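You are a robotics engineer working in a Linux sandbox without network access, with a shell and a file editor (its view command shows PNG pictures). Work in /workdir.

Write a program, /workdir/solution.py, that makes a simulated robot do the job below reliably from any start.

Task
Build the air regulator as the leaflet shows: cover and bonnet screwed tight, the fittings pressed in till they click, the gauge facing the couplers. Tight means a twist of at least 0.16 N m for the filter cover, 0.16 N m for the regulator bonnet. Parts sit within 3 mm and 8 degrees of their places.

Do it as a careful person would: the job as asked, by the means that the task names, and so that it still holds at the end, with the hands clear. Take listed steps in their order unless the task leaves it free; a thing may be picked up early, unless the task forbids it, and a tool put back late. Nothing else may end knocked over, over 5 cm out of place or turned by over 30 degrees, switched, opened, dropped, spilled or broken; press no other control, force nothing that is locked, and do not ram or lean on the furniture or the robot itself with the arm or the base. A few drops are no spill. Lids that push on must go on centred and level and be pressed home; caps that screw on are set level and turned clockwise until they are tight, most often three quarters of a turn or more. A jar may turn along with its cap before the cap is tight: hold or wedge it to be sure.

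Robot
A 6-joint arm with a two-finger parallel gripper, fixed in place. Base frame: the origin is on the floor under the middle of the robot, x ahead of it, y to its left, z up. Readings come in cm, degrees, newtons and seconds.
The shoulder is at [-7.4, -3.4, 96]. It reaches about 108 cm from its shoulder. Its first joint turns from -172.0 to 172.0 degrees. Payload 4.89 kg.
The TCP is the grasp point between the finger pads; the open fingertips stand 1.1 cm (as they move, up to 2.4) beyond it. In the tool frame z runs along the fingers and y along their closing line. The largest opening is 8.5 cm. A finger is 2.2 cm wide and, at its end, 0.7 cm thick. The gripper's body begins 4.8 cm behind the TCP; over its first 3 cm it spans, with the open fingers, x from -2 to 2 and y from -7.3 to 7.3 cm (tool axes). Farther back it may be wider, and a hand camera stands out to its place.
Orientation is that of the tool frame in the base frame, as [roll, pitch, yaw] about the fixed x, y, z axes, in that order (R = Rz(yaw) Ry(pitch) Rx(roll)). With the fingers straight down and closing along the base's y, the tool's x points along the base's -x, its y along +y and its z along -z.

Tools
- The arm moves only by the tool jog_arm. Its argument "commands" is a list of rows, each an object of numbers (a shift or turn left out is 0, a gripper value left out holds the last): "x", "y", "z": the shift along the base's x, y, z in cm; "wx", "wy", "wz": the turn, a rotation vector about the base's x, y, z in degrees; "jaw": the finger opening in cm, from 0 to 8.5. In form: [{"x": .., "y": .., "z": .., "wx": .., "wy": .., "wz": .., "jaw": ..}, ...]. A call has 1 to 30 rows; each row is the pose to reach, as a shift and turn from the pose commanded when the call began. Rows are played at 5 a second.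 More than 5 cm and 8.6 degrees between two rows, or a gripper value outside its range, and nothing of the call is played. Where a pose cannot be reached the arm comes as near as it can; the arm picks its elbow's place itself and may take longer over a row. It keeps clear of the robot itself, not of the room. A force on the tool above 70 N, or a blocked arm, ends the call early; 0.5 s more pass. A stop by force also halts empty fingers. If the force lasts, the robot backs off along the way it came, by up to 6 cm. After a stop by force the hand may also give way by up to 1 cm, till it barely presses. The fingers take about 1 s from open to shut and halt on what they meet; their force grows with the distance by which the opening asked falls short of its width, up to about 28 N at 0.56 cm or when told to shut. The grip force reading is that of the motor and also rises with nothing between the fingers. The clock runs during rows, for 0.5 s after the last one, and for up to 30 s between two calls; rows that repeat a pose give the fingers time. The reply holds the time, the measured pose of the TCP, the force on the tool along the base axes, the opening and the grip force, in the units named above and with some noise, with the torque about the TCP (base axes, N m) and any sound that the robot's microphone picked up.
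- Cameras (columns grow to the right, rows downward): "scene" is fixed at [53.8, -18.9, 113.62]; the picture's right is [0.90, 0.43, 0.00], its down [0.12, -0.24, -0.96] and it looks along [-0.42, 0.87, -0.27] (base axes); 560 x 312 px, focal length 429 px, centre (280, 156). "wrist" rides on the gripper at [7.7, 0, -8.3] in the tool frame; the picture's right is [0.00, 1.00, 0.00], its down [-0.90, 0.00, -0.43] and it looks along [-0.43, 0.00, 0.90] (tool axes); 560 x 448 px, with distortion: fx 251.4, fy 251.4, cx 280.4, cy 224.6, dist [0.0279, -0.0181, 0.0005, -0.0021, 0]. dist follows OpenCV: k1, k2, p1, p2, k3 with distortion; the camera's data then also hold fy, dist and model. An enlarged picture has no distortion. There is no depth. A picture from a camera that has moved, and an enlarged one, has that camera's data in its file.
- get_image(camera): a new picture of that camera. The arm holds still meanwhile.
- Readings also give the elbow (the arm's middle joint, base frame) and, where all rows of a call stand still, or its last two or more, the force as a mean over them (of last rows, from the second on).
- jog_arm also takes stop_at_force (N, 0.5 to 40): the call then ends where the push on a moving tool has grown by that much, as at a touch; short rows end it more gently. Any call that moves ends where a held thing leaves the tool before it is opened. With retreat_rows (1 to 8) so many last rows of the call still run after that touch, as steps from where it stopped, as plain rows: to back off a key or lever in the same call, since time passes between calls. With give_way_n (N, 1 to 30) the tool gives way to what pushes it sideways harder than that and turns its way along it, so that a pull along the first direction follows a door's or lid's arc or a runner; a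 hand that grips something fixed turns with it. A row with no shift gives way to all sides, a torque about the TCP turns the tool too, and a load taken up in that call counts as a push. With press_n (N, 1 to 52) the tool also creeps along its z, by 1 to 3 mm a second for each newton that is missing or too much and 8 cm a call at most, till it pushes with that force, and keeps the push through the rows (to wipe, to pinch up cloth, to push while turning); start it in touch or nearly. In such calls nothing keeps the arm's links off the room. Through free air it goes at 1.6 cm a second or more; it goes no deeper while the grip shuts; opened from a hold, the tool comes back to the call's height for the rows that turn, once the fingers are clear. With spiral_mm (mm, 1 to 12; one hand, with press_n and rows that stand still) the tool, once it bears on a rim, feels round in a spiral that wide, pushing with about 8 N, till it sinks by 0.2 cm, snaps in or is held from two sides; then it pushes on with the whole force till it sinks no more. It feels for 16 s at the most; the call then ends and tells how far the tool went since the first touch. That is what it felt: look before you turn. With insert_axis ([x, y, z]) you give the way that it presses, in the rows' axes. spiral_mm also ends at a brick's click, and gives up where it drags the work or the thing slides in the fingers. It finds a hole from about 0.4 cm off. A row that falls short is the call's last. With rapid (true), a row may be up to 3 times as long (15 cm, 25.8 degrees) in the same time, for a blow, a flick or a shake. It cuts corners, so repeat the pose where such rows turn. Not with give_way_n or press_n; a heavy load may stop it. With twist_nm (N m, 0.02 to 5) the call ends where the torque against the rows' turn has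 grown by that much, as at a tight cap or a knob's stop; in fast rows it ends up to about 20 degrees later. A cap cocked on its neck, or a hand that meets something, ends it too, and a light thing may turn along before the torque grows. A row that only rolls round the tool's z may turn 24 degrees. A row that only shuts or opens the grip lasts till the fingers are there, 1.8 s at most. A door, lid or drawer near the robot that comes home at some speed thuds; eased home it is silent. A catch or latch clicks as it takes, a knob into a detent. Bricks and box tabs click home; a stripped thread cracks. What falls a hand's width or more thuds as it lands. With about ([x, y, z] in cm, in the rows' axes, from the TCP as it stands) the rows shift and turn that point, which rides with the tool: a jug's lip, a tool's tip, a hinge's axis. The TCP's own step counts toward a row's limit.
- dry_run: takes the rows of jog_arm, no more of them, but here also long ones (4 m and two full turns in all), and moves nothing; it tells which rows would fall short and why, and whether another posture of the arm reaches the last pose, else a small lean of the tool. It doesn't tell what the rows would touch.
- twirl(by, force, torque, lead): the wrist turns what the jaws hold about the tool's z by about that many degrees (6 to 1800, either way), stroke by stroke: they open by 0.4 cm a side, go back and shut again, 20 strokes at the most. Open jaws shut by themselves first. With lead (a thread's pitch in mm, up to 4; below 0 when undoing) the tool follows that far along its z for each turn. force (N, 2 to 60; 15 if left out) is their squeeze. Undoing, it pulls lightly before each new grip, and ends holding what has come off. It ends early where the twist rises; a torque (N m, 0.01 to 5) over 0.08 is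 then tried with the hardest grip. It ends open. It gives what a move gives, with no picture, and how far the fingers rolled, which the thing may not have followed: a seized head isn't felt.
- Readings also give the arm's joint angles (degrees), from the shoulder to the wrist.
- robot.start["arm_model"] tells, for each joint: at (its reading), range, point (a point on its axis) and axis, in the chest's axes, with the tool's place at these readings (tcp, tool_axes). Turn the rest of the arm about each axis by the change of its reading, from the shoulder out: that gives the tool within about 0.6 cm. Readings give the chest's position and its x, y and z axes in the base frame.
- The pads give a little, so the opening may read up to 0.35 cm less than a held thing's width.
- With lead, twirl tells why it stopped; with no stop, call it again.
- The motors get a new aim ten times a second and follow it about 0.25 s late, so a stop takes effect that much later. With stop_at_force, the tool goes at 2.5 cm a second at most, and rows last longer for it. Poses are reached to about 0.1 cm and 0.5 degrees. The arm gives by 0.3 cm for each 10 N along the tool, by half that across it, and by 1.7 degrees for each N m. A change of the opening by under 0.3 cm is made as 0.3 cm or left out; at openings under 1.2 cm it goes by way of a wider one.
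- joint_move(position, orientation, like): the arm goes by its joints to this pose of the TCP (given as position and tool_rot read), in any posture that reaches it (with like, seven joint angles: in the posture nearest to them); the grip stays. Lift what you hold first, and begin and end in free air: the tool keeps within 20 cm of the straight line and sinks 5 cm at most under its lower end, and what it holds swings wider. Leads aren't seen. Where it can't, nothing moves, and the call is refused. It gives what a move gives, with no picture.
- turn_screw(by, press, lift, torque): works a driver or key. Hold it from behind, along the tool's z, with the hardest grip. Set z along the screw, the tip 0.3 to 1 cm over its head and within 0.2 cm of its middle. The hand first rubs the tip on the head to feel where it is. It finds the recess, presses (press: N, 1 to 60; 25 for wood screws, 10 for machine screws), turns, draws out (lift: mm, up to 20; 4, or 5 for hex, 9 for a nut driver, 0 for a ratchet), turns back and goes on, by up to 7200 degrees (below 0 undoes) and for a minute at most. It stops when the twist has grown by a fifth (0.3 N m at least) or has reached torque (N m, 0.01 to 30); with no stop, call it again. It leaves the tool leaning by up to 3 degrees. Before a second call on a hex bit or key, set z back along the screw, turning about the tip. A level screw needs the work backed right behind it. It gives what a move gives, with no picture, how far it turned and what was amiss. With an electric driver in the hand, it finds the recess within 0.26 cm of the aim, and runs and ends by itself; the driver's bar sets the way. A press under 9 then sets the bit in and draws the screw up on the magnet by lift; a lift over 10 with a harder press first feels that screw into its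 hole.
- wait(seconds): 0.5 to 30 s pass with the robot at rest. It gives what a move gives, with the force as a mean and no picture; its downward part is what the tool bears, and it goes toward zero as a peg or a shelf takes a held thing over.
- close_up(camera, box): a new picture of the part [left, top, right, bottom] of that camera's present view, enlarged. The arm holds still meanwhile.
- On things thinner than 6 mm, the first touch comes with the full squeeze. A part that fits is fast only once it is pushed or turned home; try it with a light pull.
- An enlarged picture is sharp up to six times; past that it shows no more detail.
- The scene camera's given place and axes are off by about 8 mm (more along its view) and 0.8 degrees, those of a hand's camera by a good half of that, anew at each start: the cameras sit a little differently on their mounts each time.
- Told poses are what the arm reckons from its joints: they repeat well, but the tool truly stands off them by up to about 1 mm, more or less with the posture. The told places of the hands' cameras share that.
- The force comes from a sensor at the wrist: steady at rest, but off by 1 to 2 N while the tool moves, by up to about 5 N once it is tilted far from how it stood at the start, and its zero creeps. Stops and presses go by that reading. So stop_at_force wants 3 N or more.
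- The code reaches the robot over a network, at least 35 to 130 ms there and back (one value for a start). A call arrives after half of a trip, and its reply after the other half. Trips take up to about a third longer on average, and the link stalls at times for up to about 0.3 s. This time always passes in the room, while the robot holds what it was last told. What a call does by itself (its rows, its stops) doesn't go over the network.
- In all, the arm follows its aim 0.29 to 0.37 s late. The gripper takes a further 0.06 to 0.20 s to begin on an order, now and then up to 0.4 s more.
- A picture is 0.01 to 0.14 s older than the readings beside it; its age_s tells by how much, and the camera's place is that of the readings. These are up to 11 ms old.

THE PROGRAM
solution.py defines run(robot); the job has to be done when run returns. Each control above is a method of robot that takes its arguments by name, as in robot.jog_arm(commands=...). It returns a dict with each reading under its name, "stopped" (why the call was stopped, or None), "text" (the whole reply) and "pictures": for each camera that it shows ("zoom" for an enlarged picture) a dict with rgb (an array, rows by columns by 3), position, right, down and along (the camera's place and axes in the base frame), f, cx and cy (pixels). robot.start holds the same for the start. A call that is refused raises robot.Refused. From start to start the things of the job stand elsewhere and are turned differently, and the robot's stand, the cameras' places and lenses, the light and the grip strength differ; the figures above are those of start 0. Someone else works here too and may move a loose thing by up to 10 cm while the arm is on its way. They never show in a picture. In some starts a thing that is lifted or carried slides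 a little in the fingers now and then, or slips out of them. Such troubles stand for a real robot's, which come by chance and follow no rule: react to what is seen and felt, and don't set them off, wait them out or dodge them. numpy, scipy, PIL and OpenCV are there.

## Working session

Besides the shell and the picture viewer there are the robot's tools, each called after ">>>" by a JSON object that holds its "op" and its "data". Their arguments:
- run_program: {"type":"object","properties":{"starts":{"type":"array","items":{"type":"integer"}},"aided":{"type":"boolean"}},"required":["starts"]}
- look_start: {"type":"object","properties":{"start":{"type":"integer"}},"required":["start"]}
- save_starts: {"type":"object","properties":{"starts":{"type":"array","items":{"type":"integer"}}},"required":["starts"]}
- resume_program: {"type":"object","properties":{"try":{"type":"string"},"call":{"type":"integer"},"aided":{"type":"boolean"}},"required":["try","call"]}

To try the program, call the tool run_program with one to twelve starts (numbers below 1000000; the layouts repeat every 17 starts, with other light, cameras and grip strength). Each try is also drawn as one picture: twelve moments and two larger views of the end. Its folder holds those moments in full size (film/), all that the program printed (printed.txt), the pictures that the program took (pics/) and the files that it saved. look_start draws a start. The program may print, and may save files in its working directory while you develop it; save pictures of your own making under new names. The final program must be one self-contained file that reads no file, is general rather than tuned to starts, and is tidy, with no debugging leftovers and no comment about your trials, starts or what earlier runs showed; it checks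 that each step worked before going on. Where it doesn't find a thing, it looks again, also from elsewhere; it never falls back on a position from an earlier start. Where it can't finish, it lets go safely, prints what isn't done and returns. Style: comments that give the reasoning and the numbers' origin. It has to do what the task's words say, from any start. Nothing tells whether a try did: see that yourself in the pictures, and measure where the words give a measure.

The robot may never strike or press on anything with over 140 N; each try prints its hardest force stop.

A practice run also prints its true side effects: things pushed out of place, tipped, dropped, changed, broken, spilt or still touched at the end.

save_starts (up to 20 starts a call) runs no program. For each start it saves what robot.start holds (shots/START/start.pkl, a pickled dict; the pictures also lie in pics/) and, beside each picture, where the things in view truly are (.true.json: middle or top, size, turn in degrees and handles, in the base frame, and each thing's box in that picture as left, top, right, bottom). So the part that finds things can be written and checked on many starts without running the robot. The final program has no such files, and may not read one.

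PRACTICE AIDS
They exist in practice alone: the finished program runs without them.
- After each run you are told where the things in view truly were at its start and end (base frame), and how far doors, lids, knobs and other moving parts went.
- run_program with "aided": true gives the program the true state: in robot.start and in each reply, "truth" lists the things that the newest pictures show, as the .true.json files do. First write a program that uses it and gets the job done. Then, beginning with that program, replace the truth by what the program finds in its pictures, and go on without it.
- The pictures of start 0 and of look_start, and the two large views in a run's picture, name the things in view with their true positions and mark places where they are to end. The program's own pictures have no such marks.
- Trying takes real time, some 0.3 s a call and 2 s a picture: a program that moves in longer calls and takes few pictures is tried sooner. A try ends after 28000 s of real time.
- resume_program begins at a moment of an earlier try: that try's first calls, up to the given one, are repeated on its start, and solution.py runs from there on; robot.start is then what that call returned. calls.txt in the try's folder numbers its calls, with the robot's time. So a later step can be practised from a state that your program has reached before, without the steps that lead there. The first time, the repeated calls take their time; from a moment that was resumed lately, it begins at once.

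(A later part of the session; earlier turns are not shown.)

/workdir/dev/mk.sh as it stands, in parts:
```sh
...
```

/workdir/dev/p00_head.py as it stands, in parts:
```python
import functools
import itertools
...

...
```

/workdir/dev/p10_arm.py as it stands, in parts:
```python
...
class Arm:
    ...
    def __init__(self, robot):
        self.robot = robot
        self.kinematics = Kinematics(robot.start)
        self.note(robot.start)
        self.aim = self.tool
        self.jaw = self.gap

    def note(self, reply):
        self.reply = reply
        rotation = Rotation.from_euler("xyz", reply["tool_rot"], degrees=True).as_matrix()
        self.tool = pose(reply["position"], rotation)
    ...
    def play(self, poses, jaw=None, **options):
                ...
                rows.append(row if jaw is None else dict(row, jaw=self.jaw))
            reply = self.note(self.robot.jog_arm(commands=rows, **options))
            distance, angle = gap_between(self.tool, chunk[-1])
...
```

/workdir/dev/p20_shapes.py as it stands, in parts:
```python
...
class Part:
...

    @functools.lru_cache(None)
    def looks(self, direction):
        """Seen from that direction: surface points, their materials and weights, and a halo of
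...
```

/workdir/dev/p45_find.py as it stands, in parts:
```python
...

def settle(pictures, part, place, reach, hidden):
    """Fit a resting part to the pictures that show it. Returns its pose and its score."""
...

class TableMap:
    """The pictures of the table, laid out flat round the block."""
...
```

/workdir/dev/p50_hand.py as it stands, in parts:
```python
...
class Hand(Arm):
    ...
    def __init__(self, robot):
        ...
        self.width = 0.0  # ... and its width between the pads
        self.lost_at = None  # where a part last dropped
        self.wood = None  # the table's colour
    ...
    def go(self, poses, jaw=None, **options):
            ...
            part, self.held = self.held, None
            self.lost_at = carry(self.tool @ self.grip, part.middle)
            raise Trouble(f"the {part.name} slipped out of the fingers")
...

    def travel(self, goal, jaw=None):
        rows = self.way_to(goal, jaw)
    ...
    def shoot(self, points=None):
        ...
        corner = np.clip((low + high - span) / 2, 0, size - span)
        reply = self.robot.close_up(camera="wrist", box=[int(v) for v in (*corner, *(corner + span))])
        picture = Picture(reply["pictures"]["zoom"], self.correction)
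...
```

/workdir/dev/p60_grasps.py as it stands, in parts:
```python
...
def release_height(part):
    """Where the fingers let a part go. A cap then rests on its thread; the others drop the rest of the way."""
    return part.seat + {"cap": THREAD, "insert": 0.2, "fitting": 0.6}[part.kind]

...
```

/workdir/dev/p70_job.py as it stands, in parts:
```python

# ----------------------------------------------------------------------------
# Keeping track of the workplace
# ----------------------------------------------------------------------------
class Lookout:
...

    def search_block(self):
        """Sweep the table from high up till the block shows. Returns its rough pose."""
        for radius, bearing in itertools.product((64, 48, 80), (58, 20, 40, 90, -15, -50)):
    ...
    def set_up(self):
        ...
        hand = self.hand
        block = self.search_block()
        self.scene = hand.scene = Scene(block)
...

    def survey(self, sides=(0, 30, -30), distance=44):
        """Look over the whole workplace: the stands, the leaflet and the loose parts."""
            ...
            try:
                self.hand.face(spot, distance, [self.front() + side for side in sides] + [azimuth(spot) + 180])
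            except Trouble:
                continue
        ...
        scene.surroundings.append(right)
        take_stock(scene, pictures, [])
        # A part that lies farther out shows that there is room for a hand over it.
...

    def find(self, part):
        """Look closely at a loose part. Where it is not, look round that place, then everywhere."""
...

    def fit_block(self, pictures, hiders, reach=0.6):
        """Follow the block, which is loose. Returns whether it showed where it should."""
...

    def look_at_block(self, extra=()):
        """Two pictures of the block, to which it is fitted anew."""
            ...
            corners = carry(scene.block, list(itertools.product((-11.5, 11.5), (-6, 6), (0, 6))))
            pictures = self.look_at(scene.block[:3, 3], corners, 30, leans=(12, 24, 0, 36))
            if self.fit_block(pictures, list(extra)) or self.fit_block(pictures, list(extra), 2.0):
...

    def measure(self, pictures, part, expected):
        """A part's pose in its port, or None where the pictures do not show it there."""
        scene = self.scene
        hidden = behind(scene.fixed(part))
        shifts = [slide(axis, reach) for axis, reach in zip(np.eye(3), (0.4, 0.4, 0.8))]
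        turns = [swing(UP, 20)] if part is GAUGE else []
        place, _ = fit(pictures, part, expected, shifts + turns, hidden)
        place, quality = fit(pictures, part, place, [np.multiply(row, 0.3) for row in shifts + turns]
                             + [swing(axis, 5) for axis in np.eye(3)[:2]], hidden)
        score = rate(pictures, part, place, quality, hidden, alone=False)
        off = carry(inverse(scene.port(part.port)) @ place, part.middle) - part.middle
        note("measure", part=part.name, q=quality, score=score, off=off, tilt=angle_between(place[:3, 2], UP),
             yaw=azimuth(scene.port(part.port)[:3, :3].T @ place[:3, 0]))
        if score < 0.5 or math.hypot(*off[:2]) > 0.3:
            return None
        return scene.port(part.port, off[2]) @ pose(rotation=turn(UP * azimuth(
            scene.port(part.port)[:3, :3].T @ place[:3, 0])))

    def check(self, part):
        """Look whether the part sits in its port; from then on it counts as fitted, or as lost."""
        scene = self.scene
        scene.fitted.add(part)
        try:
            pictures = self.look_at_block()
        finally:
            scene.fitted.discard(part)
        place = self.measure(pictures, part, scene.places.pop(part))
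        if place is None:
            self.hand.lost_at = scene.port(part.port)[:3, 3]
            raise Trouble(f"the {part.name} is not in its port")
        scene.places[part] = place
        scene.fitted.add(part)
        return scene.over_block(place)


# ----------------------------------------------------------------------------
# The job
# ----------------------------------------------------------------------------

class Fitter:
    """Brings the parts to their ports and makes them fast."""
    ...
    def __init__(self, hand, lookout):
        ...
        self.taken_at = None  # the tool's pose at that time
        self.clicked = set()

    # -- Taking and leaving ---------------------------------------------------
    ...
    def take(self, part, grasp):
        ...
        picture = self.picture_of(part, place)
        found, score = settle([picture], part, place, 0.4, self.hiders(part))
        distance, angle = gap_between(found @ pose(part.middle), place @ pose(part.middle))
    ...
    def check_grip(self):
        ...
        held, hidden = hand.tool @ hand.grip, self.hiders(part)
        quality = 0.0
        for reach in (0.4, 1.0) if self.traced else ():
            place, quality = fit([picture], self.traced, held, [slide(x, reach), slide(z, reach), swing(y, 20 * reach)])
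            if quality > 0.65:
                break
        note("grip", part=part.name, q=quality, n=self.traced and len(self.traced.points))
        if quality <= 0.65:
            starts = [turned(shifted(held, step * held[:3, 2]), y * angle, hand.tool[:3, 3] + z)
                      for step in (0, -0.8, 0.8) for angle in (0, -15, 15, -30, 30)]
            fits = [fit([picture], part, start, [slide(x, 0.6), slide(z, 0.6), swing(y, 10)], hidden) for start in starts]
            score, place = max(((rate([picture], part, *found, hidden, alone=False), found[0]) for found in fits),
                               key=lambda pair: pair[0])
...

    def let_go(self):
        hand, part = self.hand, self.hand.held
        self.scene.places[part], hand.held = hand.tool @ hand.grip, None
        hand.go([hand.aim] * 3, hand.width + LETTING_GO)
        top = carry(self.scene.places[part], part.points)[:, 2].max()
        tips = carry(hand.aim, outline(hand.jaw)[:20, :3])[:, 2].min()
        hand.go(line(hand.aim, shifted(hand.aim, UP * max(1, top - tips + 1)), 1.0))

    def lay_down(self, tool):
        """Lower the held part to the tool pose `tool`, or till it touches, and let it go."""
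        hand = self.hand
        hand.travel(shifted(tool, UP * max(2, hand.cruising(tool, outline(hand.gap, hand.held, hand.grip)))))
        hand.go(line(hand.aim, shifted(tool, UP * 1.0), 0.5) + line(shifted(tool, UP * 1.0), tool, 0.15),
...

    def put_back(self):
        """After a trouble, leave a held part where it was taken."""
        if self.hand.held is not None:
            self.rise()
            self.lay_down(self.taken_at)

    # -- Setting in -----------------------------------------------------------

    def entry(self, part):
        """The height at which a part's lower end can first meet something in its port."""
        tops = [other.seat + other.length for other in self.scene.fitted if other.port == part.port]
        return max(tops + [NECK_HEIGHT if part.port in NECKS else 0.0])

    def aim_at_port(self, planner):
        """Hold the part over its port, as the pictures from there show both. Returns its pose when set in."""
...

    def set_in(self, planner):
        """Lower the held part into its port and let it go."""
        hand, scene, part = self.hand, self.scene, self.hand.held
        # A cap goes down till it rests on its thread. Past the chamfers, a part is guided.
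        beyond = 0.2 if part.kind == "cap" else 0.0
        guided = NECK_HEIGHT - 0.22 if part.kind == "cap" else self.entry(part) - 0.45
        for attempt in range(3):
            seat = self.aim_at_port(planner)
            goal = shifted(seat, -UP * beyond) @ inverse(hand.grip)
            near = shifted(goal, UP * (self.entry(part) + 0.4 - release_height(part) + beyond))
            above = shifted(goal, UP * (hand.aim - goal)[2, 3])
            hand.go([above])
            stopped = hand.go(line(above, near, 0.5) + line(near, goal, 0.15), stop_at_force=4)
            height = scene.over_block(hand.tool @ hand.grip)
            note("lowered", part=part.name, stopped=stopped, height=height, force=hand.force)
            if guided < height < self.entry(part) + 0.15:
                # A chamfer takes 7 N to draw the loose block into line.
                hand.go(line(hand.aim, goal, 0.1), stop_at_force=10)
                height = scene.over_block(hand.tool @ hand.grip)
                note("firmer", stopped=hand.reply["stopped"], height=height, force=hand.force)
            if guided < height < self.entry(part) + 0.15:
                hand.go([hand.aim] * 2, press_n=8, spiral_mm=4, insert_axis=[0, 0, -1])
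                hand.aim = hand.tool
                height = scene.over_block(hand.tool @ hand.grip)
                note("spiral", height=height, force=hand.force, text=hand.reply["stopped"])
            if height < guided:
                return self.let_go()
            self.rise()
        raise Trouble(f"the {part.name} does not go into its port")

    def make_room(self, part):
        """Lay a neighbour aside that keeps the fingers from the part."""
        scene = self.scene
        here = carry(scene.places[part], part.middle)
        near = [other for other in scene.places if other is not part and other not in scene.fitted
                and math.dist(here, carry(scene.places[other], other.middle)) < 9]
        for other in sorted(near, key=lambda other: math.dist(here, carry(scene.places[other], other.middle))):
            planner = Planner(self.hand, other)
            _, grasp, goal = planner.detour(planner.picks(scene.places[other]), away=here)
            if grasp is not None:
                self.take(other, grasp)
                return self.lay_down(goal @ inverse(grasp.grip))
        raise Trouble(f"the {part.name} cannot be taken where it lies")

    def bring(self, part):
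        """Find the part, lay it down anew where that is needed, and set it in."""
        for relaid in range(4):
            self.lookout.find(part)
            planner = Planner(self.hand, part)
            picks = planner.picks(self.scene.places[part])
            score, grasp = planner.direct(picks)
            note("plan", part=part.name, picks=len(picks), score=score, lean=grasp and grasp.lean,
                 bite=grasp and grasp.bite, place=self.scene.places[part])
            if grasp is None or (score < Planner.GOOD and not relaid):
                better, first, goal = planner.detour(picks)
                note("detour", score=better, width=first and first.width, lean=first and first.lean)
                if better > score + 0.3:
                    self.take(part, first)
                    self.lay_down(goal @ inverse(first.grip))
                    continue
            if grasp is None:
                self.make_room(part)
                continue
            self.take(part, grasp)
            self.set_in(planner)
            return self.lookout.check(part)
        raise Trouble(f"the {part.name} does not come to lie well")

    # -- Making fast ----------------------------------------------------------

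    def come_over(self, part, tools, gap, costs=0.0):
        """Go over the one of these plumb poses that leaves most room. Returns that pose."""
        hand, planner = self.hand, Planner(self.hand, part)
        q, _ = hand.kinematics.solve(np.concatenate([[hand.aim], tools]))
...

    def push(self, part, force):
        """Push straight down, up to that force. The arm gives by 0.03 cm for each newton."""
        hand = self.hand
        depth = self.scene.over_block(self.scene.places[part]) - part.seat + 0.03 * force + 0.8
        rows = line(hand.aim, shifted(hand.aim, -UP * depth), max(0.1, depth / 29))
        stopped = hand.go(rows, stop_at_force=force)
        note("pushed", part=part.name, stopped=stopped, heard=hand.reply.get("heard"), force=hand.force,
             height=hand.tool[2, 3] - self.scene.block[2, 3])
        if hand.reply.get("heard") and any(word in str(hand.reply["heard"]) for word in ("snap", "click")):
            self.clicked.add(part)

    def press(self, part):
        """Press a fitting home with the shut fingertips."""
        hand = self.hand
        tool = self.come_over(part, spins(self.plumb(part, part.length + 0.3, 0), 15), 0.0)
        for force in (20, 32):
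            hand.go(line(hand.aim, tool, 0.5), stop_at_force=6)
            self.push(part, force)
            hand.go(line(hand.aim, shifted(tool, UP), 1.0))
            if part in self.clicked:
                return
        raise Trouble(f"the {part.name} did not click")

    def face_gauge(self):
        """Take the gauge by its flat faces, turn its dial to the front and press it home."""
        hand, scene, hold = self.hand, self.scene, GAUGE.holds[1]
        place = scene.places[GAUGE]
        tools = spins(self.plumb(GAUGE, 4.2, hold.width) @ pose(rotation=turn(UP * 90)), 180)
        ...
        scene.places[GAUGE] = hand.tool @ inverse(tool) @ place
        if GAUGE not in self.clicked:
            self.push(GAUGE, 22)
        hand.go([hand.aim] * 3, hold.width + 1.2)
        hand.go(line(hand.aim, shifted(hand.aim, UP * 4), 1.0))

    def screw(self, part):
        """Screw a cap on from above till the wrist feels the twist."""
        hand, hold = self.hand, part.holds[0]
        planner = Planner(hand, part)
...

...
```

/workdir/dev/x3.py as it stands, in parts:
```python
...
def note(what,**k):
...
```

View /tmp/a.png

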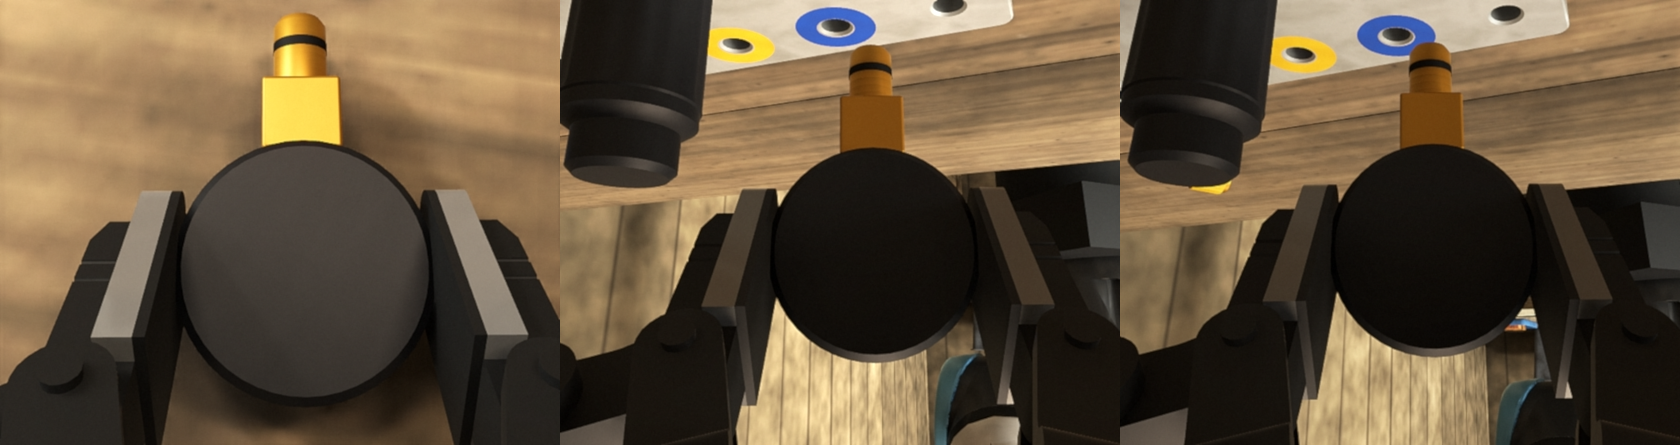

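```bash
cd /workdir/dev; python - <<'E'
import re
def sub(f,old,new,count=1):
    s=open(f).read(); assert old in s,(f,old[:60]); open(f,'w').write(s.replace(old,new,count))
def between(f,a,b,new):
    s=open(f).read(); i=s.index(a); j=s.index(b,i) if b else len(s); open(f,'w').write(s[:i]+new+s[j:])

# ---- arm
sub('p10_arm.py','''        self.kinematics = Kinematics(robot.start)
        self.note(robot.start)
''','''        self.kinematics = Kinematics(robot.start)
        self.clicks = 0  # how many have been heard
        self.read(robot.start)
''')
sub('p10_arm.py','''    def note(self, reply):
        self.reply = reply
''','''    def call(self, control, **arguments):
        try:
            return getattr(self.robot, control)(**arguments)
        except self.robot.Refused as refusal:
            raise Trouble(f"{control} was refused: {refusal}") from refusal

    def read(self, reply):
        self.reply = reply
        self.clicks += any(word in str(reply.get("heard")) for word in ("snap", "click"))
''')
sub('p10_arm.py','self.note(self.robot.jog_arm(commands=rows, **options))','self.read(self.call("jog_arm", commands=rows, **options))')
sub('p50_hand.py','self.robot.close_up(camera="wrist", box','self.call("close_up", camera="wrist", box')

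# ---- shapes
sub('p20_shapes.py','''    @functools.lru_cache(None)
    def looks''','''    def rests_on(self, floor, place):
        """Whether the pose is one of the part's rests on a floor of that height."""
        height = carry(place, self.middle)[2] - floor
        return any(abs(carry(rest, self.middle)[2] - height) < 0.2 and np.abs(rest - place)[2, :3].max() < 0.05
                   for rest in self.rests)

    @functools.lru_cache(None)
    def looks''')

# ---- find
between('p45_find.py','def settle(','class TableMap','''def any_way(part, place, reach):
    """The freedoms of a part that rests on nothing known. Only the gauge's roll shows."""
    axes = place[:3, :3 if part is GAUGE else 2].T
    return [slide(axis, reach) for axis in np.eye(3)] + [swing(axis, 25 * reach) for axis in axes]


def settle(pictures, part, place, reach, hidden, table):
    """Fit a resting part to the pictures that show it. Returns its pose and its score."""
    pictures = [p for p in pictures if p.shows(p.project(carry(place, part.middle)), 10)] or pictures
    pictures = [p for p in pictures if in_view(p, part, place, hidden)] or pictures
    alone = part.rests_on(table, place)
    if alone or len(pictures) < 2:
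        freedoms = on_level(reach, 20 * reach)[:2 if is_upright(place) else 3]
    else:
        freedoms = any_way(part, place, reach)
    place, quality = fit(pictures, part, place, freedoms, hidden)
    return place, rate(pictures, part, place, quality, hidden, alone)


def guesses(picture, part, material, rests, floor, hidden, alone=True):
    """Rough poses of a part in one of the `rests` on a floor of that height, wherever one of its
    materials shows. Each comes after its colour match."""
    own = part.points[part.materials == MATERIALS.index(material)]
    core, radius = own.mean(0), np.hypot(own[:, 0], own[:, 1]).max()
    seeds = peaks(picture, material, picture.at_height(picture.centre, floor), 0.55 * min(radius, part.radius), 0.4)
    seeds = seeds[~hidden(picture.at_height(seeds, floor + part.radius), picture.eye)][:8]
    steps = np.array(list(itertools.product(np.linspace(-1.2, 1.2, 9), repeat=2)))
    for seed, rest in itertools.product(seeds, rests):
        height = floor + carry(rest, core)[2]
        spot = picture.at_height(seed, height)
        shifts = steps * picture.scale_at(spot)
        for yaw in range(0, 360, 360 if is_upright(rest) else 15):
            place = pose(rotation=turn(UP * yaw)) @ rest
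            place = shifted(place, spot - carry(place, core))
            scores = colour_match(picture, part, place, shifts, alone=alone)
            moved = picture.at_height(seed + shifts[scores.argmax()], height) - spot
            yield scores.max(), shifted(place, moved)


def distinct(rough, part, count):
    """The best rough poses that differ from one another."""
    chosen = []
    for match, place in sorted(rough, key=lambda guess: -guess[0]):
        if match < 0.4 or len(chosen) == count:
            break
        if not any(math.dist(carry(place, part.middle), carry(other, part.middle)) < 1.2
                   and angle_between(place[:3, 2], other[:3, 2]) < 40 and place[2, 0] * other[2, 0] >= 0
                   for other in chosen):
            chosen.append(place)
    return chosen


def overlaps(part, place, solids, depth=0.05):
    points = carry(place, part.points[::5])
    return any(np.mean(solid.distance(points) < -depth) > 0.08 for solid in solids)


def take_stock(scene, pictures):
    """Bring the places of the loose parts up to date. Returns the parts that were seen."""
    hidden, claims = behind(scene.fixed()), []
    for part in (part for part in PARTS if part not in scene.fitted):
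        rough = [guess for picture in pictures
                 for guess in guesses(picture, part, part.colour, part.rests, scene.table, hidden)]
        for start in distinct(rough, part, 10):
            place, score = settle(pictures, part, start, 0.5, hidden, scene.table)
            # From one side, a part in an odd posture can pass for another one.
            odd = not np.allclose(place[2, :3], part.rests[0][2, :3], atol=0.05)
            claims.append((score - 0.05 * odd, part, place, True))
        known = scene.places.pop(part, None)
        if known is not None:
            place, score = settle(pictures, part, known, 0.4, hidden, scene.table)
            claims.append((score, part, place, True))
            if not any(in_view(picture, part, known, hidden) for picture in pictures):
                claims.append((0.75, part, known, False))  # out of sight, it is taken to have stayed
    seen, taken = set(), []
    for score, part, place, sighted in sorted(claims, key=lambda claim: -claim[0]):
        if score > 0.5 and part not in scene.places and not overlaps(part, place, taken):
            scene.places[part] = place
            taken += solids_of(part, place)
            seen |= {part} if sighted else set()
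    return seen


def find_perched(scene, pictures, part):
    """The score and the pose of a part that lies on other things or leans against them."""
    solids = scene.solids(part)
    hidden, rough = behind(solids), []
    sides = (UP, -UP, (0, 1, 0), (0, -1, 0)) if part is GAUGE else (UP,)
    rests = [lying(part.radius, slope, x) for slope in (-50, -25, 0, 25, 50) for x in sides]
    rests += [STANDING, upside_down(part.length)]
    # The nipple's steel is much like the block's, but its brass stem shows.
    material = "brass" if part is NIPPLE else part.colour
    for picture in pictures:
        found = guesses(picture, part, material, rests, scene.block[2, 3], hidden, part is not NIPPLE)
        for place in distinct(found, part, 16):
            # How far along the line of sight it lies is told by the other pictures.
            ray = unit(carry(place, part.middle) - picture.eye)
            places = [shifted(place, ray * step) for step in np.arange(-2, 4.1, 0.4)]
            rough += [(np.mean([colour_match(p, part, place, hidden=hidden, alone=False) for p in pictures]), place)
                      for place in places if not overlaps(part, place, solids, 0.4)]
    best = (0.0, None)
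    for place in distinct(rough, part, 12):
        for reach in (0.7, 0.3):
            place, quality = fit(pictures, part, place, any_way(part, place, reach), hidden)
        points = carry(place, part.points[::5])
        shown = np.mean([p.shows(p.project(points)) & ~hidden(points, p.eye) for p in pictures])
        if shown > 0.5 and points[:, 2].min() > scene.table - 0.3 and not overlaps(part, place, solids, 0.2):
            best = max(best, (rate(pictures, part, place, quality, hidden, False), place), key=lambda pair: pair[0])
    return best


''')
sub('p60_grasps.py','"fitting": 0.6}','"fitting": 0.45}')

# ---- job
f='p70_job.py'
sub(f,'take_stock(scene, pictures, [])','take_stock(scene, pictures)')
sub(f,'def survey(self, sides=(0, 30, -30), distance=44):','def survey(self, side=0, distance=44):')
sub(f,'''                self.hand.face(spot, distance, [self.front() + side for side in sides] + [azimuth(spot) + 180])
''','''                yaws = [self.front() + side + k for k in (0, 30, -30)] + [azimuth(spot) + 180]
                self.hand.face(spot, distance, yaws)
''')
between(f,'    def find(self, part):','    def fit_block(','''    def confirm(self, part):
        """Look closely at the place where a loose part should be. Returns whether it is there."""
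        scene = self.scene
        for side in (0, 45):
            if part in scene.places:
                self.hand.last_seen = last = carry(scene.places[part], part.middle)
                seen = take_stock(scene, self.look_at(last, around(last, 7), side=side))
                # One that has moved far was seen from the side only.
                if part in seen and math.dist(last, carry(scene.places[part], part.middle)) < 4:
                    return True
        return False

    def search_near(self, part, side):
        """Look round the place where a part was last seen: on the table, then on top of things."""
        if self.hand.last_seen is not None:
            spot = self.hand.last_seen * (1, 1, 0) + UP * self.scene.table
            pictures = self.look_at(spot, around(spot, 15), 38, side)
            if part not in take_stock(self.scene, pictures) and side:
                self.search_on_top(part, pictures)

    def search_on_top(self, part, pictures):
        score, place = find_perched(self.scene, pictures, part)
        note("perched", part=part.name, score=score, **({} if place is None else dict(place=place)))
        if score > 0.55:
            self.scene.places[part] = place

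    def search_block(self, part, side):
        """Look whether a part has dropped into its port, or onto the block."""
        pictures = self.look_at_block(side=side)
        seat = self.scene.port(part.port, part.seat + 0.5)
        if not self.find_in_port(pictures, part, spins(seat, 30 if part is GAUGE else 360)):
            self.search_on_top(part, pictures)

    def find(self, part):
        """Look closely at a part. Where it is not, look round that place, on the block and everywhere."""
        searches = [lambda: None, lambda: self.search_near(part, 0), lambda: self.search_block(part, 0), self.survey,
                    lambda: self.search_near(part, 70), lambda: self.search_block(part, -70),
                    lambda: self.survey(70, 40)]
        for search in searches:
            search()
            if part in self.scene.fitted or self.confirm(part):
                return
        raise Trouble(f"the {part.name} was not found")

''')
sub(f,'    def search_block(self):\n','    def sweep_for_block(self):\n')
sub(f,'block = self.search_block()','block = self.sweep_for_block()')
sub(f,'def look_at_block(self, extra=()):','def look_at_block(self, extra=(), side=0):')
sub(f,'corners, 30, leans=(12, 24, 0, 36))','corners, 30, side, (12, 24, 0, 36))')
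between(f,'    def measure(self','# ----------------------------------------------------------------------------\n# The job','''    def measure(self, pictures, part, expected):
        """The score of a part in its port, and its pose there."""
        scene, port = self.scene, self.scene.port(part.port)
        hidden = behind(scene.fixed(part))
        shifts = [slide(axis, reach) for axis, reach in zip(np.eye(3), (0.4, 0.4, 0.8))]
        turns = [swing(UP, 20)] if part is GAUGE else []
        place, _ = fit(pictures, part, expected, shifts + turns, hidden)
        place, quality = fit(pictures, part, place, [np.multiply(row, 0.3) for row in shifts + turns]
                             + [swing(axis, 5) for axis in np.eye(3)[:2]], hidden)
        score = rate(pictures, part, place, quality, hidden, alone=False)
        local = inverse(port) @ place
        off = carry(local, part.middle) - part.middle
        note("measure", part=part.name, q=quality, score=score, off=off, tilt=angle_between(place[:3, 2], UP),
             yaw=azimuth(local[:3, 0]))
        return score * (math.hypot(*off[:2]) < 0.3), port @ pose(UP * off[2], turn(UP * azimuth(local[:3, 0])))

    def find_in_port(self, pictures, part, starts):
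        """Returns whether the pictures show the part in its port; it then counts as fitted."""
        score, place = max((self.measure(pictures, part, start) for start in starts), key=lambda pair: pair[0])
        if score > 0.48:
            self.scene.places[part] = place
            self.scene.fitted.add(part)
        return score > 0.48

    def check(self, *parts):
        """Look whether the parts sit in their ports. One that shows from neither side counts as lost."""
        scene = self.scene
        scene.fitted.update(parts)
        for side in (0, 50, -50):
            pictures = self.look_at_block(side=side)
            parts = [part for part in parts if not self.find_in_port(pictures, part, [scene.places[part]])]
            if not parts:
                return
        for part in parts:
            scene.fitted.discard(part)
            self.hand.last_seen = scene.places.pop(part)[:3, 3]
        raise Trouble(f"the {parts[0].name} is not in its port")


''')
sub('p50_hand.py','self.lost_at = None  # where a part last dropped','self.last_seen = None  # where the part in question last was')
sub('p50_hand.py','self.lost_at = carry(','self.last_seen = carry(')
sub(f,'settle([picture], part, place, 0.4, self.hiders(part))','settle([picture], part, place, 0.4, self.hiders(part), self.scene.table)')
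between(f,'        quality = 0.0\n        for reach in (0.4, 1.0)','        note("grip", part','''        quality = 0.0
        for reach in (0.4, 1.0) if self.traced else ():
            slides = [slide(x, reach), slide(z, reach)]
            place, quality = fit([picture], self.traced, held, slides)
            # A swing hardly shows on a part that faces the camera, so it has to fit clearly better.
            swung, better = fit([picture], self.traced, held, slides + [swing(y, 20 * reach)])
            if better > quality + 0.04:
                place, quality = swung, better
            if quality > 0.65:
                break
''')
between(f,'    def let_go(self):','    def lay_down(','''    def let_go(self):
        """Take the load off the held part, open the fingers and lift them over it."""
        hand, part = self.hand, self.hand.held
        if (hand.tool - hand.aim)[2, 3] > 0.1:
            hand.go([shifted(hand.aim, UP * (hand.tool - hand.aim)[2, 3])])
        self.scene.places[part], hand.held = hand.tool @ hand.grip, None
        hand.go([hand.aim] * 3, hand.width + LETTING_GO)
        top = carry(self.scene.places[part], part.points)[:, 2].max()
        lowest = carry(hand.aim, outline(hand.jaw)[:, :3])[:, 2].min()
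        hand.go(line(hand.aim, shifted(hand.aim, UP * max(1, top - lowest + 1)), 1.0))

''')
between(f,'    def put_back(self):','    # -- Setting in','''    def put_back(self):
        """After a trouble, leave a held part where it was taken, or failing that right below the hand."""
        hand = self.hand
        try:
            if hand.held is not None:
                self.rise()
                self.lay_down(self.taken_at)
        except Trouble:
            if hand.held is not None:
                drop = carry(hand.tool @ hand.grip, hand.held.points)[:, 2].min() - self.scene.table
                hand.go(line(hand.aim, shifted(hand.aim, -UP * drop), 0.3), stop_at_force=4)
                self.let_go()

''')
between(f,'    def set_in(self, planner):','    def make_room(','''    def set_in(self, planner):
        """Lower the held part into its port and let it go."""
        hand, part = self.hand, self.hand.held
        entry, release = self.entry(part), release_height(part)
        # A cap goes down till it rests on its thread.
        beyond = 0.2 if part.kind == "cap" else 0.0

        def height():
            return self.scene.over_block(hand.tool @ hand.grip)

        def caught():
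            return release + 0.27 < height() < entry + 0.15

        for _ in range(3):
            goal = shifted(self.aim_at_port(planner), -UP * beyond) @ inverse(hand.grip)
            near = shifted(goal, UP * (entry + 0.4 - release + beyond))
            above = shifted(goal, UP * (hand.aim - goal)[2, 3])
            hand.go([above])
            stopped = hand.go(line(above, near, 0.5) + line(near, goal, 0.15), stop_at_force=4)
            note("lowered", part=part.name, stopped=stopped, height=height(), force=hand.force)
            # A chamfer takes 7 N to draw the loose block into line, and an O-ring 9 N to enter.
            # The arm gives under that, so it is told to go the rest of the way once more.
            stopped = None
            for _ in range(3):
                if caught() and not stopped:
                    stopped = hand.go(line(hand.aim, shifted(hand.aim, UP * (goal - hand.tool)[2, 3]), 0.1),
                                      stop_at_force=13)
                    note("firmer", stopped=stopped, height=height(), force=hand.force)
            if caught():
                hand.go([hand.aim] * 2, press_n=12, spiral_mm=4, insert_axis=[0, 0, -1])
                hand.aim = hand.tool
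                note("spiral", height=height(), force=hand.force, text=hand.reply["stopped"])
            if height() <= release + 0.27:
                return self.let_go()
            self.rise()
        raise Trouble(f"the {part.name} does not go into its port")

    def drag(self, part):
        """Draw a part that the fingers cannot get round into the open, under their shut tips."""
        hand, place, planner = self.hand, self.scene.places[part], Planner(self.hand, part)
        points = carry(place, part.points[::3])
        top = points[points[:, 2] > points[:, 2].max() - 0.25]
        over = pose((*top.mean(0)[:2], top[:, 2].max() + fingertip(0) + 0.3), frame(-UP, (1, 0, 0)))
        best, shares = (-np.inf, None, None), np.linspace(0, 1, 7)
        for yaw, distance in itertools.product(range(0, 360, 15), (3, 6)):
            move = heading(azimuth(place[:3, 2]) + yaw) * distance
            gaps = clearance(points + shares[:, None, None] * move, 0, planner.solids, 2.5)
            if gaps.min() < min(gaps[0], 0) - 0.1:
                continue
            # Across its axis, a round part soon rolls out from under the fingers.
            gain = gaps[-1] - 0.05 * distance - 0.7 * abs(math.sin(math.radians(yaw)))
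            for tool in spins(over, 45):
                score = gain + merit(planner.room([shifted(tool, k * move) for k in shares], 0.0).min())
                best = max(best, (score, tool, move), key=lambda option: option[0])
        _, tool, move = best
        if tool is None:
            raise Trouble(f"the {part.name} cannot be taken where it lies")
        note("drag", move=move, score=best[0])
        hand.travel(shifted(tool, UP * max(2, hand.cruising(tool, outline(0.0)))), 0.0)
        hand.go(line(hand.aim, tool, 0.5) + line(tool, shifted(tool, -UP), 0.1), stop_at_force=4)
        hand.go([hand.aim] * 3 + line(hand.aim, shifted(hand.aim, move), 0.25), press_n=5)
        note("dragged", force=hand.force, stopped=hand.reply["stopped"], tool=hand.tool)
        hand.aim, self.scene.places[part] = hand.tool, shifted(place, move)
        self.rise()

''')
sub(f,'''        raise Trouble(f"the {part.name} cannot be taken where it lies")

    def bring''','''        self.drag(part)

    def bring''')
sub(f,'"""Lay a neighbour aside that keeps the fingers from the part."""','"""Lay a neighbour aside that keeps the fingers from the part, or else drag the part."""')
sub(f,'part.middle)) < 9]','part.middle)) < 6]')
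between(f,'    def bring(self, part):','    # -- Making fast','''    def bring(self, part):
        """Find the part, lay it down anew where that is needed, and set it in."""
        scene = self.scene
        for relaid in range(4):
            self.lookout.find(part)
            if part in scene.fitted:
                return
            planner = Planner(self.hand, part)
            picks = planner.picks(scene.places[part])
            # Only flat on the table is its pose known well enough for the port.
            score, grasp = planner.direct(picks if part.rests_on(scene.table, scene.places[part]) else [])
            note("plan", part=part.name, picks=len(picks), score=score, lean=grasp and grasp.lean,
                 bite=grasp and grasp.bite, place=scene.places[part])
            if grasp is None or (score < Planner.GOOD and not relaid):
                better, first, goal = planner.detour(picks)
                note("detour", score=better, width=first and first.width, lean=first and first.lean)
                if better > score + 0.3:
                    self.take(part, first)
                    self.lay_down(goal @ inverse(first.grip))
                    continue
            if grasp is None:
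                self.make_room(part)
                continue
            self.take(part, grasp)
            self.set_in(planner)
            return self.lookout.check(part)
        raise Trouble(f"the {part.name} does not come to lie well")

''')
between(f,'    def push(self, part, force):','    def face_gauge','''    def push(self, part, force):
        """Push straight down, up to that force. The arm gives by 0.03 cm for each newton."""
        hand = self.hand
        depth = self.above_seat(part) + 0.03 * force + 0.8
        stopped = hand.go(line(hand.aim, shifted(hand.aim, -UP * depth), max(0.1, depth / 29)), stop_at_force=force)
        note("pushed", part=part.name, stopped=stopped, heard=hand.reply.get("heard"), force=hand.force,
             height=hand.tool[2, 3] - self.scene.block[2, 3])
        return stopped

    def press(self, part):
        """Press a fitting home with the shut fingertips."""
        hand = self.hand
        tool = self.come_over(part, spins(self.plumb(part, part.length + 0.3, 0), 15), 0.0)
        for force in (22, 32, 45):
            hand.go(line(hand.aim, tool, 0.5), stop_at_force=6)
            felt = self.push(part, force)
            hand.go(line(hand.aim, shifted(tool, UP), 1.0))
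            if self.has_clicked():
                self.scene.places[part] = shifted(self.scene.places[part], -UP * self.above_seat(part))
                return
        # A push fit takes 30 N at most: if it lies on its seat now, only the sound was missed.
        self.lookout.check(part)
        if not felt or self.above_seat(part) > 0.2:
            raise Trouble(f"the {part.name} did not click")
        print(f"The {part.name} is on its seat, but no click was heard.")

''')
sub(f,'''        if GAUGE not in self.clicked:
            self.push(GAUGE, 22)
''','''        if not self.has_clicked() and self.dial_error() < 4:
            self.push(GAUGE, 22)
''')
sub(f,'''        hand.go(line(hand.aim, shifted(hand.aim, UP * 4), 1.0))
''','''        hand.go(line(hand.aim, shifted(hand.aim, UP * 4), 1.0))
        self.lookout.check(GAUGE)
        if self.dial_error() > 4:
            raise Trouble("the gauge does not face the couplers")
''')
sub(f,'        self.clicked = set()\n','        self.clicks = 0  # how many clicks had been heard when the last part was set in\n        self.cocked = set()  # the caps that went tight before they were down\n')
sub(f,'''        entry, release = self.entry(part), release_height(part)
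''','''        entry, release, self.clicks = self.entry(part), release_height(part), hand.clicks
''')
between(f,'        rolled, tight = 0.0, False','def persist','''        if part in self.cocked:
            # Turned back, it drops level onto its thread.
            hand.twirl(by=-720, force=20, lead=-self.PITCH)
            hand.go(line(hand.aim, shifted(hand.aim, UP * (tool - hand.aim)[2, 3]), 0.15), stop_at_force=4)
        tight = False
        for _ in range(4):
            tight = tight or "torque asked" in hand.twirl(by=600, force=20, torque=self.TWIST, lead=self.PITCH)
        hand.go(line(hand.aim, shifted(hand.aim, UP * 5), 1.0))
        self.lookout.check(part)
        self.cocked = {part} if tight and self.above_seat(part) > 0.25 else set()
        if not tight or self.cocked:
            raise Trouble(f"the {part.name} is not screwed home")

    def has_clicked(self):
        return self.hand.clicks > self.clicks

    def above_seat(self, part):
        return self.scene.over_block(self.scene.places[part]) - part.seat

    def dial_error(self):
        return angle_between(self.scene.places[GAUGE][:3, 0], self.scene.port("gauge")[:3, 0])

    def is_placed(self, part):
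        """Whether the newest look showed the part within the task's 3 mm and half of its 8 degrees."""
        return (part in self.scene.fitted and abs(self.above_seat(part)) < 0.3
                and (part is not GAUGE or self.dial_error() < 4))

    def install(self, part):
        if part in self.scene.fitted:
            self.lookout.check(part)
        else:
            self.clicks = self.hand.clicks
            self.bring(part)
        if part is GAUGE and not (self.has_clicked() and self.is_placed(part)):
            self.face_gauge()
        if part.kind == "cap":
            self.screw(part)
        elif part.kind == "fitting" and not (self.has_clicked() and self.is_placed(part)):
            self.press(part)
        if not self.is_placed(part):
            raise Trouble(f"the {part.name} is not down on its seat")


''')
sub('p50_hand.py','''    def travel(self''','''    def twirl(self, **arguments):
        """Returns why the robot stopped turning."""
        self.read(self.call("twirl", **arguments))
        self.aim, self.jaw = self.tool, self.gap
        note("twirl", rolled=self.reply.get("fingers rolled"), stopped=self.reply["stopped"], force=self.force, gap=self.gap)
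        return self.reply["stopped"] or ""

    def travel(self''')
between(f,'def persist',None,'''def persist(step, tries, recover=lambda: None):
    """Run a step till it goes through without trouble."""
    for left in reversed(range(tries)):
        try:
            return step()
        except Trouble as trouble:
            print("Trouble:", trouble)
            with contextlib.suppress(Trouble):
                recover()
            if not left:
                raise


def run(robot):
    hand = Hand(robot)
    lookout, undone = Lookout(hand), list(PARTS)
    try:
        persist(lookout.set_up, 3)
        persist(lookout.survey, 2)
        fitter = Fitter(hand, lookout)
        for _ in range(3):
            for part in list(undone):
                persist(functools.partial(fitter.install, part), 8, fitter.put_back)
                undone.remove(part)
                print("Fitted:", part.name)
            # The last look, from well above the block, also leaves the hand clear of it.
            outer = [part for part in PARTS if part.kind != "insert"]
            with contextlib.suppress(Trouble):
                lookout.check(*outer)
            undone = [part for part in outer if not fitter.is_placed(part)]
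            if not undone:
                break
    except Trouble as trouble:
        print("Stopped:", trouble)
    print("Not done: " + ", ".join(part.name for part in undone) if undone else "The regulator is built.")
''')
sub('p00_head.py','import functools','import contextlib\nimport functools')
sub('x3.py',"what in('hover','measure','grip')","what in('hover','measure','grip','perched')")
E
./mk.sh x3.py; python -m pyflakes ../solution.py 2>&1 | head; grep -n "fingers missed" -B6 ../runs/016_start22/notes.txt | cut -c1-200 | tail -5; grep -A2 -B3 "slipped" ../runs/016_start2[25]/notes.txt | cut -c22-220
```

```text
python3.13: No module named pyflakes
108-257   632 ** Fitted: hose nipple 
109-261   636 plan part=blue coupler picks=284 score=2.97 lean=30 bite=1.94 place=@[61.01, 42.66, 75.1] z[-0.82, 0.58, 0.0]
110-263   643 hover part=blue coupler score=0.93 distance=0.03 angle=0.02 place=@[60.99, 42.69, 75.1] z[-0.82, 0.58, 0.0] TRUE [59.0, 44.2, 75.1] yaw -35.0 tilt 90 err [-0.13, -0.01, -0.0]
111-266   649 closed gap=1.15 width=2.20 force=[-2.5, 1.3, 1.3]
112:268   652 ** Trouble: the fingers missed the blue coupler 
otes.txt-306   710 plan part=yellow coupler picks=320 score=3.09 lean=25 bite=2.20 place=@[26.89, 45.71, 75.1] z[0.2, 0.98, 0.0]
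otes.txt-308   713 hover part=yellow coupler score=0.91 distance=0.03 angle=0.11 place=@[26.88, 45.73, 75.1] z[0.2, 0.98, 0.0] TRUE [27.5, 48.3, 75.1] yaw -101.0 tilt 90 err [-0.1, -0.02, -0.0]
otes.txt-311   719 closed gap=2.21 width=2.20 force=[-2.4, 0.6, 1.3]
otes.txt:313   721 ** Trouble: the yellow coupler slipped out of the fingers 
otes.txt-321   730 plan part=yellow coupler picks=280 score=2.82 lean=25 bite=1.94 place=@[27.29, 48.23, 75.1] z[0.09, 1.0, 0.0]
otes.txt-323   734 hover part=yellow coupler score=0.92 distance=0.03 angle=0.20 place=@[27.31, 48.25, 75.1] z[0.1, 1.0, 0.0] TRUE [27.6, 50.9, 75.1] yaw 175.0 tilt 90 err [-0.04, -0.06, -0.0]

otes.txt- 40    84 plan part=filter element picks=1379 score=3.37 lean=0 bite=2.28 place=@[21.74, 70.67, 74.04] z[0.0, 0.0, 1.0]
otes.txt- 42    97 hover part=filter element score=0.64 distance=0.09 angle=0.00 place=@[21.83, 70.68, 74.04] z[0.0, 0.0, 1.0] TRUE [21.8, 70.7, 76.0] yaw -16.0 tilt 0 err [0.03, -0.02, 0.04]
otes.txt- 45   103 closed gap=2.41 width=2.40 force=[0.4, 0.4, -0.4]
otes.txt: 47   105 ** Trouble: the filter element slipped out of the fingers 
otes.txt- 55   119 plan part=filter element picks=134 score=-inf lean=None bite=None place=@[21.81, 72.14, 75.24] z[1.0, -0.06, 0.0]
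otes.txt- 55   119 detour score=3.07 width=2.40 lean=-5

otes.txt-266   722 plan part=hose nipple picks=195 score=2.63 lean=-20 bite=1.45 place=@[27.96, 77.57, 74.99] z[-0.64, -0.77, 0.0]
otes.txt-268   726 hover part=hose nipple score=0.63 distance=0.05 angle=0.06 place=@[28.0, 77.57, 74.99] z[-0.64, -0.77, 0.0] TRUE [26.4, 75.6, 75.0] yaw 140.0 tilt 90 err [-0.01, 0.06, -0.01]
otes.txt-271   732 closed gap=1.87 width=1.90 force=[1.1, 0.3, -0.2]
otes.txt:273   734 ** Trouble: the hose nipple slipped out of the fingers 
otes.txt-281   744 plan part=hose nipple picks=190 score=2.63 lean=-20 bite=1.45 place=@[27.37, 78.57, 74.99] z[-0.58, -0.82, 0.0]
otes.txt-283   747 hover part=hose nipple score=0.65 distance=0.06 angle=0.03 place=@[27.43, 78.57, 74.99] z[-0.58, -0.82, 0.0] TRUE [26.0, 76.5, 75.0] yaw 145.0 tilt 90 err [-0.01, 0.03, -0.01]Traceback (most recent call last):
  File "<stdin>", line 364, in <module>
  File "<stdin>", line 3, in sub
AssertionError: ('p70_job.py', 'part.middle)) < 9]')
```

```bash
ls -t /tmp/bash_jobs.$UID/ | head -3; d=/tmp/bash_jobs.$UID/$(ls -t /tmp/bash_jobs.$UID/ | sed -n 2p); ls -la $d; grep -A2 "fingers missed" /workdir/runs/016_start22/notes.txt | cut -c1-200
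```

```text
d697b8eebfd6
total 12
drwx------ 3 agent agent 4096 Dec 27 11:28 .
drwxrwxrwt 4 root  root  4096 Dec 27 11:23 ..
drwx------ 2 agent agent 4096 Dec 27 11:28 d697b8eebfd6
268   652 ** Trouble: the fingers missed the blue coupler 
280   667 plan part=blue coupler picks=281 score=3.09 lean=-25 bite=2.20 place=@[67.73, 52.98, 75.1] z[-0.7, -0.71, 0.0]
282   670 hover part=blue coupler score=0.85 distance=0.04 angle=0.13 place=@[67.69, 52.98, 75.1] z[-0.7, -0.71, 0.0] TRUE [66.0, 51.2, 75.1] yaw -44.0 tilt 90 err [-0.13, -0.08, -0.0]
```

```bash
cd /workdir/dev; cat > ed.py <<'E'
def sub(f,old,new,count=1):
    s=open(f).read()
    if old not in s: return print('MISSING',f,old[:70])
    open(f,'w').write(s.replace(old,new,count))
def between(f,a,b,new):
    s=open(f).read()
    if a not in s or (b and b not in s[s.index(a):]): return print('MISSING',f,a[:50],b)
    i=s.index(a); j=s.index(b,i) if b else len(s); open(f,'w').write(s[:i]+new+s[j:])
E
python - <<'E'
from ed import *
f='p70_job.py'
sub(f,'other.middle)) < 9]','other.middle)) < 7]')
between(f,'    def bring(self, part):','    # -- Making fast','''    def bring(self, part):
        """Find the part, lay it down anew where that is needed, and set it in."""
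        scene = self.scene
        for relaid in range(4):
            self.lookout.find(part)
            if part in scene.fitted:
                return
            planner = Planner(self.hand, part)
            picks = planner.picks(scene.places[part])
            # Only flat on the table is its pose known well enough for the port.
            score, grasp = planner.direct(picks if part.rests_on(scene.table, scene.places[part]) else [])
            note("plan", part=part.name, picks=len(picks), score=score, lean=grasp and grasp.lean,
                 bite=grasp and grasp.bite, place=scene.places[part])
            if grasp is None or (score < Planner.GOOD and not relaid):
                better, first, goal = planner.detour(picks)
                note("detour", score=better, width=first and first.width, lean=first and first.lean)
                if better > score + 0.3:
                    self.take(part, first)
                    self.lay_down(goal @ inverse(first.grip))
                    continue
            if grasp is None:
                self.make_room(part)
                continue
            self.take(part, grasp)
            self.set_in(planner)
            return self.lookout.check(part)
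        raise Trouble(f"the {part.name} does not come to lie well")

''')
between(f,'    def push(self, part, force):','    def face_gauge','''    def push(self, part, force):
        """Push straight down, up to that force. The arm gives by 0.03 cm for each newton."""
        hand = self.hand
        depth = self.above_seat(part) + 0.03 * force + 0.8
        stopped = hand.go(line(hand.aim, shifted(hand.aim, -UP * depth), max(0.1, depth / 29)), stop_at_force=force)
        note("pushed", part=part.name, stopped=stopped, heard=hand.reply.get("heard"), force=hand.force,
             height=hand.tool[2, 3] - self.scene.block[2, 3])
        return stopped

    def press(self, part):
        """Press a fitting home with the shut fingertips."""
        hand = self.hand
        tool = self.come_over(part, spins(self.plumb(part, part.length + 0.3, 0), 15), 0.0)
        for force in (22, 32, 45):
            hand.go(line(hand.aim, tool, 0.5), stop_at_force=6)
            felt = self.push(part, force)
            hand.go(line(hand.aim, shifted(tool, UP), 1.0))
            if self.has_clicked():
                self.scene.places[part] = shifted(self.scene.places[part], -UP * self.above_seat(part))
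                return
        # A push fit takes 30 N at most: if it lies on its seat now, only the sound was missed.
        self.lookout.check(part)
        if not felt or self.above_seat(part) > 0.2:
            raise Trouble(f"the {part.name} did not click")
        print(f"The {part.name} is on its seat, but no click was heard.")

''')
sub(f,'''        if GAUGE not in self.clicked:
            self.push(GAUGE, 22)
''','''        if not self.has_clicked() and self.dial_error() < 4:
            self.push(GAUGE, 22)
''')
sub(f,'''        hand.go(line(hand.aim, shifted(hand.aim, UP * 4), 1.0))
''','''        hand.go(line(hand.aim, shifted(hand.aim, UP * 4), 1.0))
        self.lookout.check(GAUGE)
        if self.dial_error() > 4:
            raise Trouble("the gauge does not face the couplers")
''')
sub(f,'        self.clicked = set()\n','        self.clicks = 0  # how many clicks had been heard before the newest part came to its port\n        self.cocked = None  # a cap that went tight before it was down\n')
between(f,'        rolled, tight = 0.0, False','def persist','''        if part is self.cocked:
            # Turned back, it drops level onto its thread.
            hand.twirl(by=-720, force=20, lead=-self.PITCH)
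            hand.go(line(hand.aim, shifted(hand.aim, UP * (tool - hand.aim)[2, 3]), 0.15), stop_at_force=4)
        tight = any("torque asked" in hand.twirl(by=600, force=20, torque=self.TWIST, lead=self.PITCH)
                    for _ in range(4))
        hand.go(line(hand.aim, shifted(hand.aim, UP * 5), 1.0))
        self.lookout.check(part)
        self.cocked = part if tight and self.above_seat(part) > 0.25 else None
        if not tight or self.cocked:
            raise Trouble(f"the {part.name} is not screwed home")

    def has_clicked(self):
        return self.hand.clicks > self.clicks

    def above_seat(self, part):
        return self.scene.over_block(self.scene.places[part]) - part.seat

    def dial_error(self):
        return angle_between(self.scene.places[GAUGE][:3, 0], self.scene.port("gauge")[:3, 0])

    def is_placed(self, part):
        """Whether the newest look showed the part within the task's 3 mm and half of its 8 degrees."""
        return (part in self.scene.fitted and abs(self.above_seat(part)) < 0.3
                and (part is not GAUGE or self.dial_error() < 4))

    def install(self, part):
        if part in self.scene.fitted:
            self.lookout.check(part)
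        else:
            self.clicks = self.hand.clicks
            self.bring(part)
        if part is GAUGE and not (self.has_clicked() and self.is_placed(part)):
            self.face_gauge()
        if part.kind == "cap":
            self.screw(part)
        elif part.kind == "fitting" and not (self.has_clicked() and self.is_placed(part)):
            self.press(part)
        if not self.is_placed(part):
            raise Trouble(f"the {part.name} is not down on its seat")


''')
sub('p50_hand.py','''    def travel(self''','''    def twirl(self, **arguments):
        """Returns why the robot stopped turning."""
        self.read(self.call("twirl", **arguments))
        self.aim, self.jaw = self.tool, self.gap
        note("twirl", rolled=self.reply.get("fingers rolled"), stopped=self.reply["stopped"], force=self.force, gap=self.gap)
        return self.reply["stopped"] or ""

    def travel(self''')
between(f,'def persist',None,'''def persist(step, tries, recover=lambda: None):
    """Run a step till it goes through without trouble."""
    for left in reversed(range(tries)):
        try:
            return step()
        except Trouble as trouble:
            print("Trouble:", trouble)
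            with contextlib.suppress(Trouble):
                recover()
            if not left:
                raise


def run(robot):
    hand = Hand(robot)
    lookout, undone = Lookout(hand), list(PARTS)
    try:
        persist(lookout.set_up, 3)
        persist(lookout.survey, 2)
        fitter = Fitter(hand, lookout)
        for _ in range(3):
            for part in list(undone):
                persist(functools.partial(fitter.install, part), 8, fitter.put_back)
                undone.remove(part)
                print("Fitted:", part.name)
            # The last look, from well above the block, also leaves the hand clear of it.
            outer = [part for part in PARTS if part.kind != "insert"]
            with contextlib.suppress(Trouble):
                lookout.check(*outer)
            undone = [part for part in outer if not fitter.is_placed(part)]
            if not undone:
                break
    except Trouble as trouble:
        print("Stopped:", trouble)
    print("Not done: " + ", ".join(part.name for part in undone) if undone else "The regulator is built.")
''')
sub('p00_head.py','import functools','import contextlib\nimport functools')
sub('x3.py',"what in('hover','measure','grip')","what in('hover','measure','grip','perched')")
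E
cat > rs.py <<'E'
# rs.py TRY NFITTED BODYFILE : solution that resumes in a try with the first N parts fitted
import sys,pickle,base64,zlib,subprocess,numpy as np
D=pickle.load(open('/workdir/runs/%s/log2.pkl'%sys.argv[1],'rb')); st=dict(D['start']); st.pop('truth',None)
w=dict(st['pictures']['wrist']); w['rgb']=np.zeros(w['rgb'].shape,np.uint8); st['pictures']={'wrist':w}
blob=base64.b64encode(zlib.compress(pickle.dumps(dict(start=st,correction=D['correction'],wood=D['wood'],block=D['block']))))
open('/tmp/rs_tail.py','w').write('''
import base64,zlib
def _run(robot):
    D=pickle.loads(zlib.decompress(base64.b64decode(%r))); now=robot.start; robot.start=D['start']
    hand=Hand(robot); hand.read(now if 'tool_rot' in now else robot.wait(seconds=0.5)); hand.aim=hand.tool; hand.jaw=hand.gap
    hand.correction,hand.wood=D['correction'],D['wood']; lookout=Lookout(hand); scene=lookout.scene=hand.scene=Scene(D['block'])
    scene.surroundings=[Solid(scene.block @ pose((0, 40, 0)), (90, 22, 26))]
    for p in PARTS[:%s]: scene.places[p]=scene.port(p.port,p.seat); scene.fitted.add(p)
    lookout.survey(); fitter=Fitter(hand,lookout)
%s
'''%(blob,sys.argv[2],''.join('    '+l for l in open(sys.argv[3]))))
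subprocess.run(['./mk.sh','x3.py','/tmp/rs_tail.py'])
E
cat > /tmp/b.py <<'E'
persist(functools.partial(fitter.install,SAFETY),4,fitter.put_back)
E
python rs.py 016_start24 6 /tmp/b.py
```

```text
(no output)
```

>>> {"op": "resume_program", "data": {"try": "016_start24", "call": 211, "aided": true}}

```text
start 24: the program ran to its end; ended at 667 s after 50 calls; force stops 0; side effects: none; picture: runs/018_start24/film.png
truly, at the start (base frame, cm): filter element middle [75.8, 27.8, 76.0], turned -136.0 degrees; valve plunger middle [46.4, 36.3, 76.5], turned -175.0 degrees; coil spring middle [64.1, 25.1, 75.5], turned 5.0 degrees; hose nipple middle [69.0, 34.0, 74.9], turned -162.0 degrees; red coupler middle [75.7, 47.9, 75.1], turned -163.0 degrees; yellow coupler middle [64.5, 40.1, 75.1], turned -117.0 degrees; blue coupler middle [69.2, 16.4, 75.1], turned -5.0 degrees; safety valve middle [44.0, 19.8, 74.9], turned 144.0 degrees; pressure gauge middle [64.4, 5.7, 75.1], turned -123.0 degrees; filter cover middle [73.5, 41.1, 76.1], turned -42.0 degrees; regulator bonnet middle [74.1, 8.9, 75.9], turned 7.0 degrees; wooden stand middle [54.0, 47.5, 75.1], turned -90.0 degrees
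truly, at the end (base frame, cm): hose nipple middle [69.0, 34.0, 74.9], turned -162.0 degrees; red coupler middle [75.7, 47.9, 75.1], turned -163.0 degrees; yellow coupler middle [64.5, 40.1, 75.1], turned -117.0 degrees; blue coupler middle [69.2, 16.4, 75.1], turned -5.0 degrees; safety valve middle [53.0, 16.9, 78.3], turned -173.0 degrees; pressure gauge middle [58.1, 17.9, 78.9], turned -90.0 degrees; filter cover middle [58.1, 31.9, 79.5], turned 83.0 degrees; regulator bonnet middle [58.1, 24.9, 80.0], turned -18.0 degrees; regulator block middle [56.0, 25.1, 75.9], turned -90.0 degrees; wooden stand middle [54.0, 2.5, 75.1], turned -90.0 degrees; wooden stand middle [54.0, 47.5, 75.1], turned -90.0 degrees; leaflet middle [91.5, 22.7, 87.3], turned -93.0 degrees
cpu 15 calls 50
```

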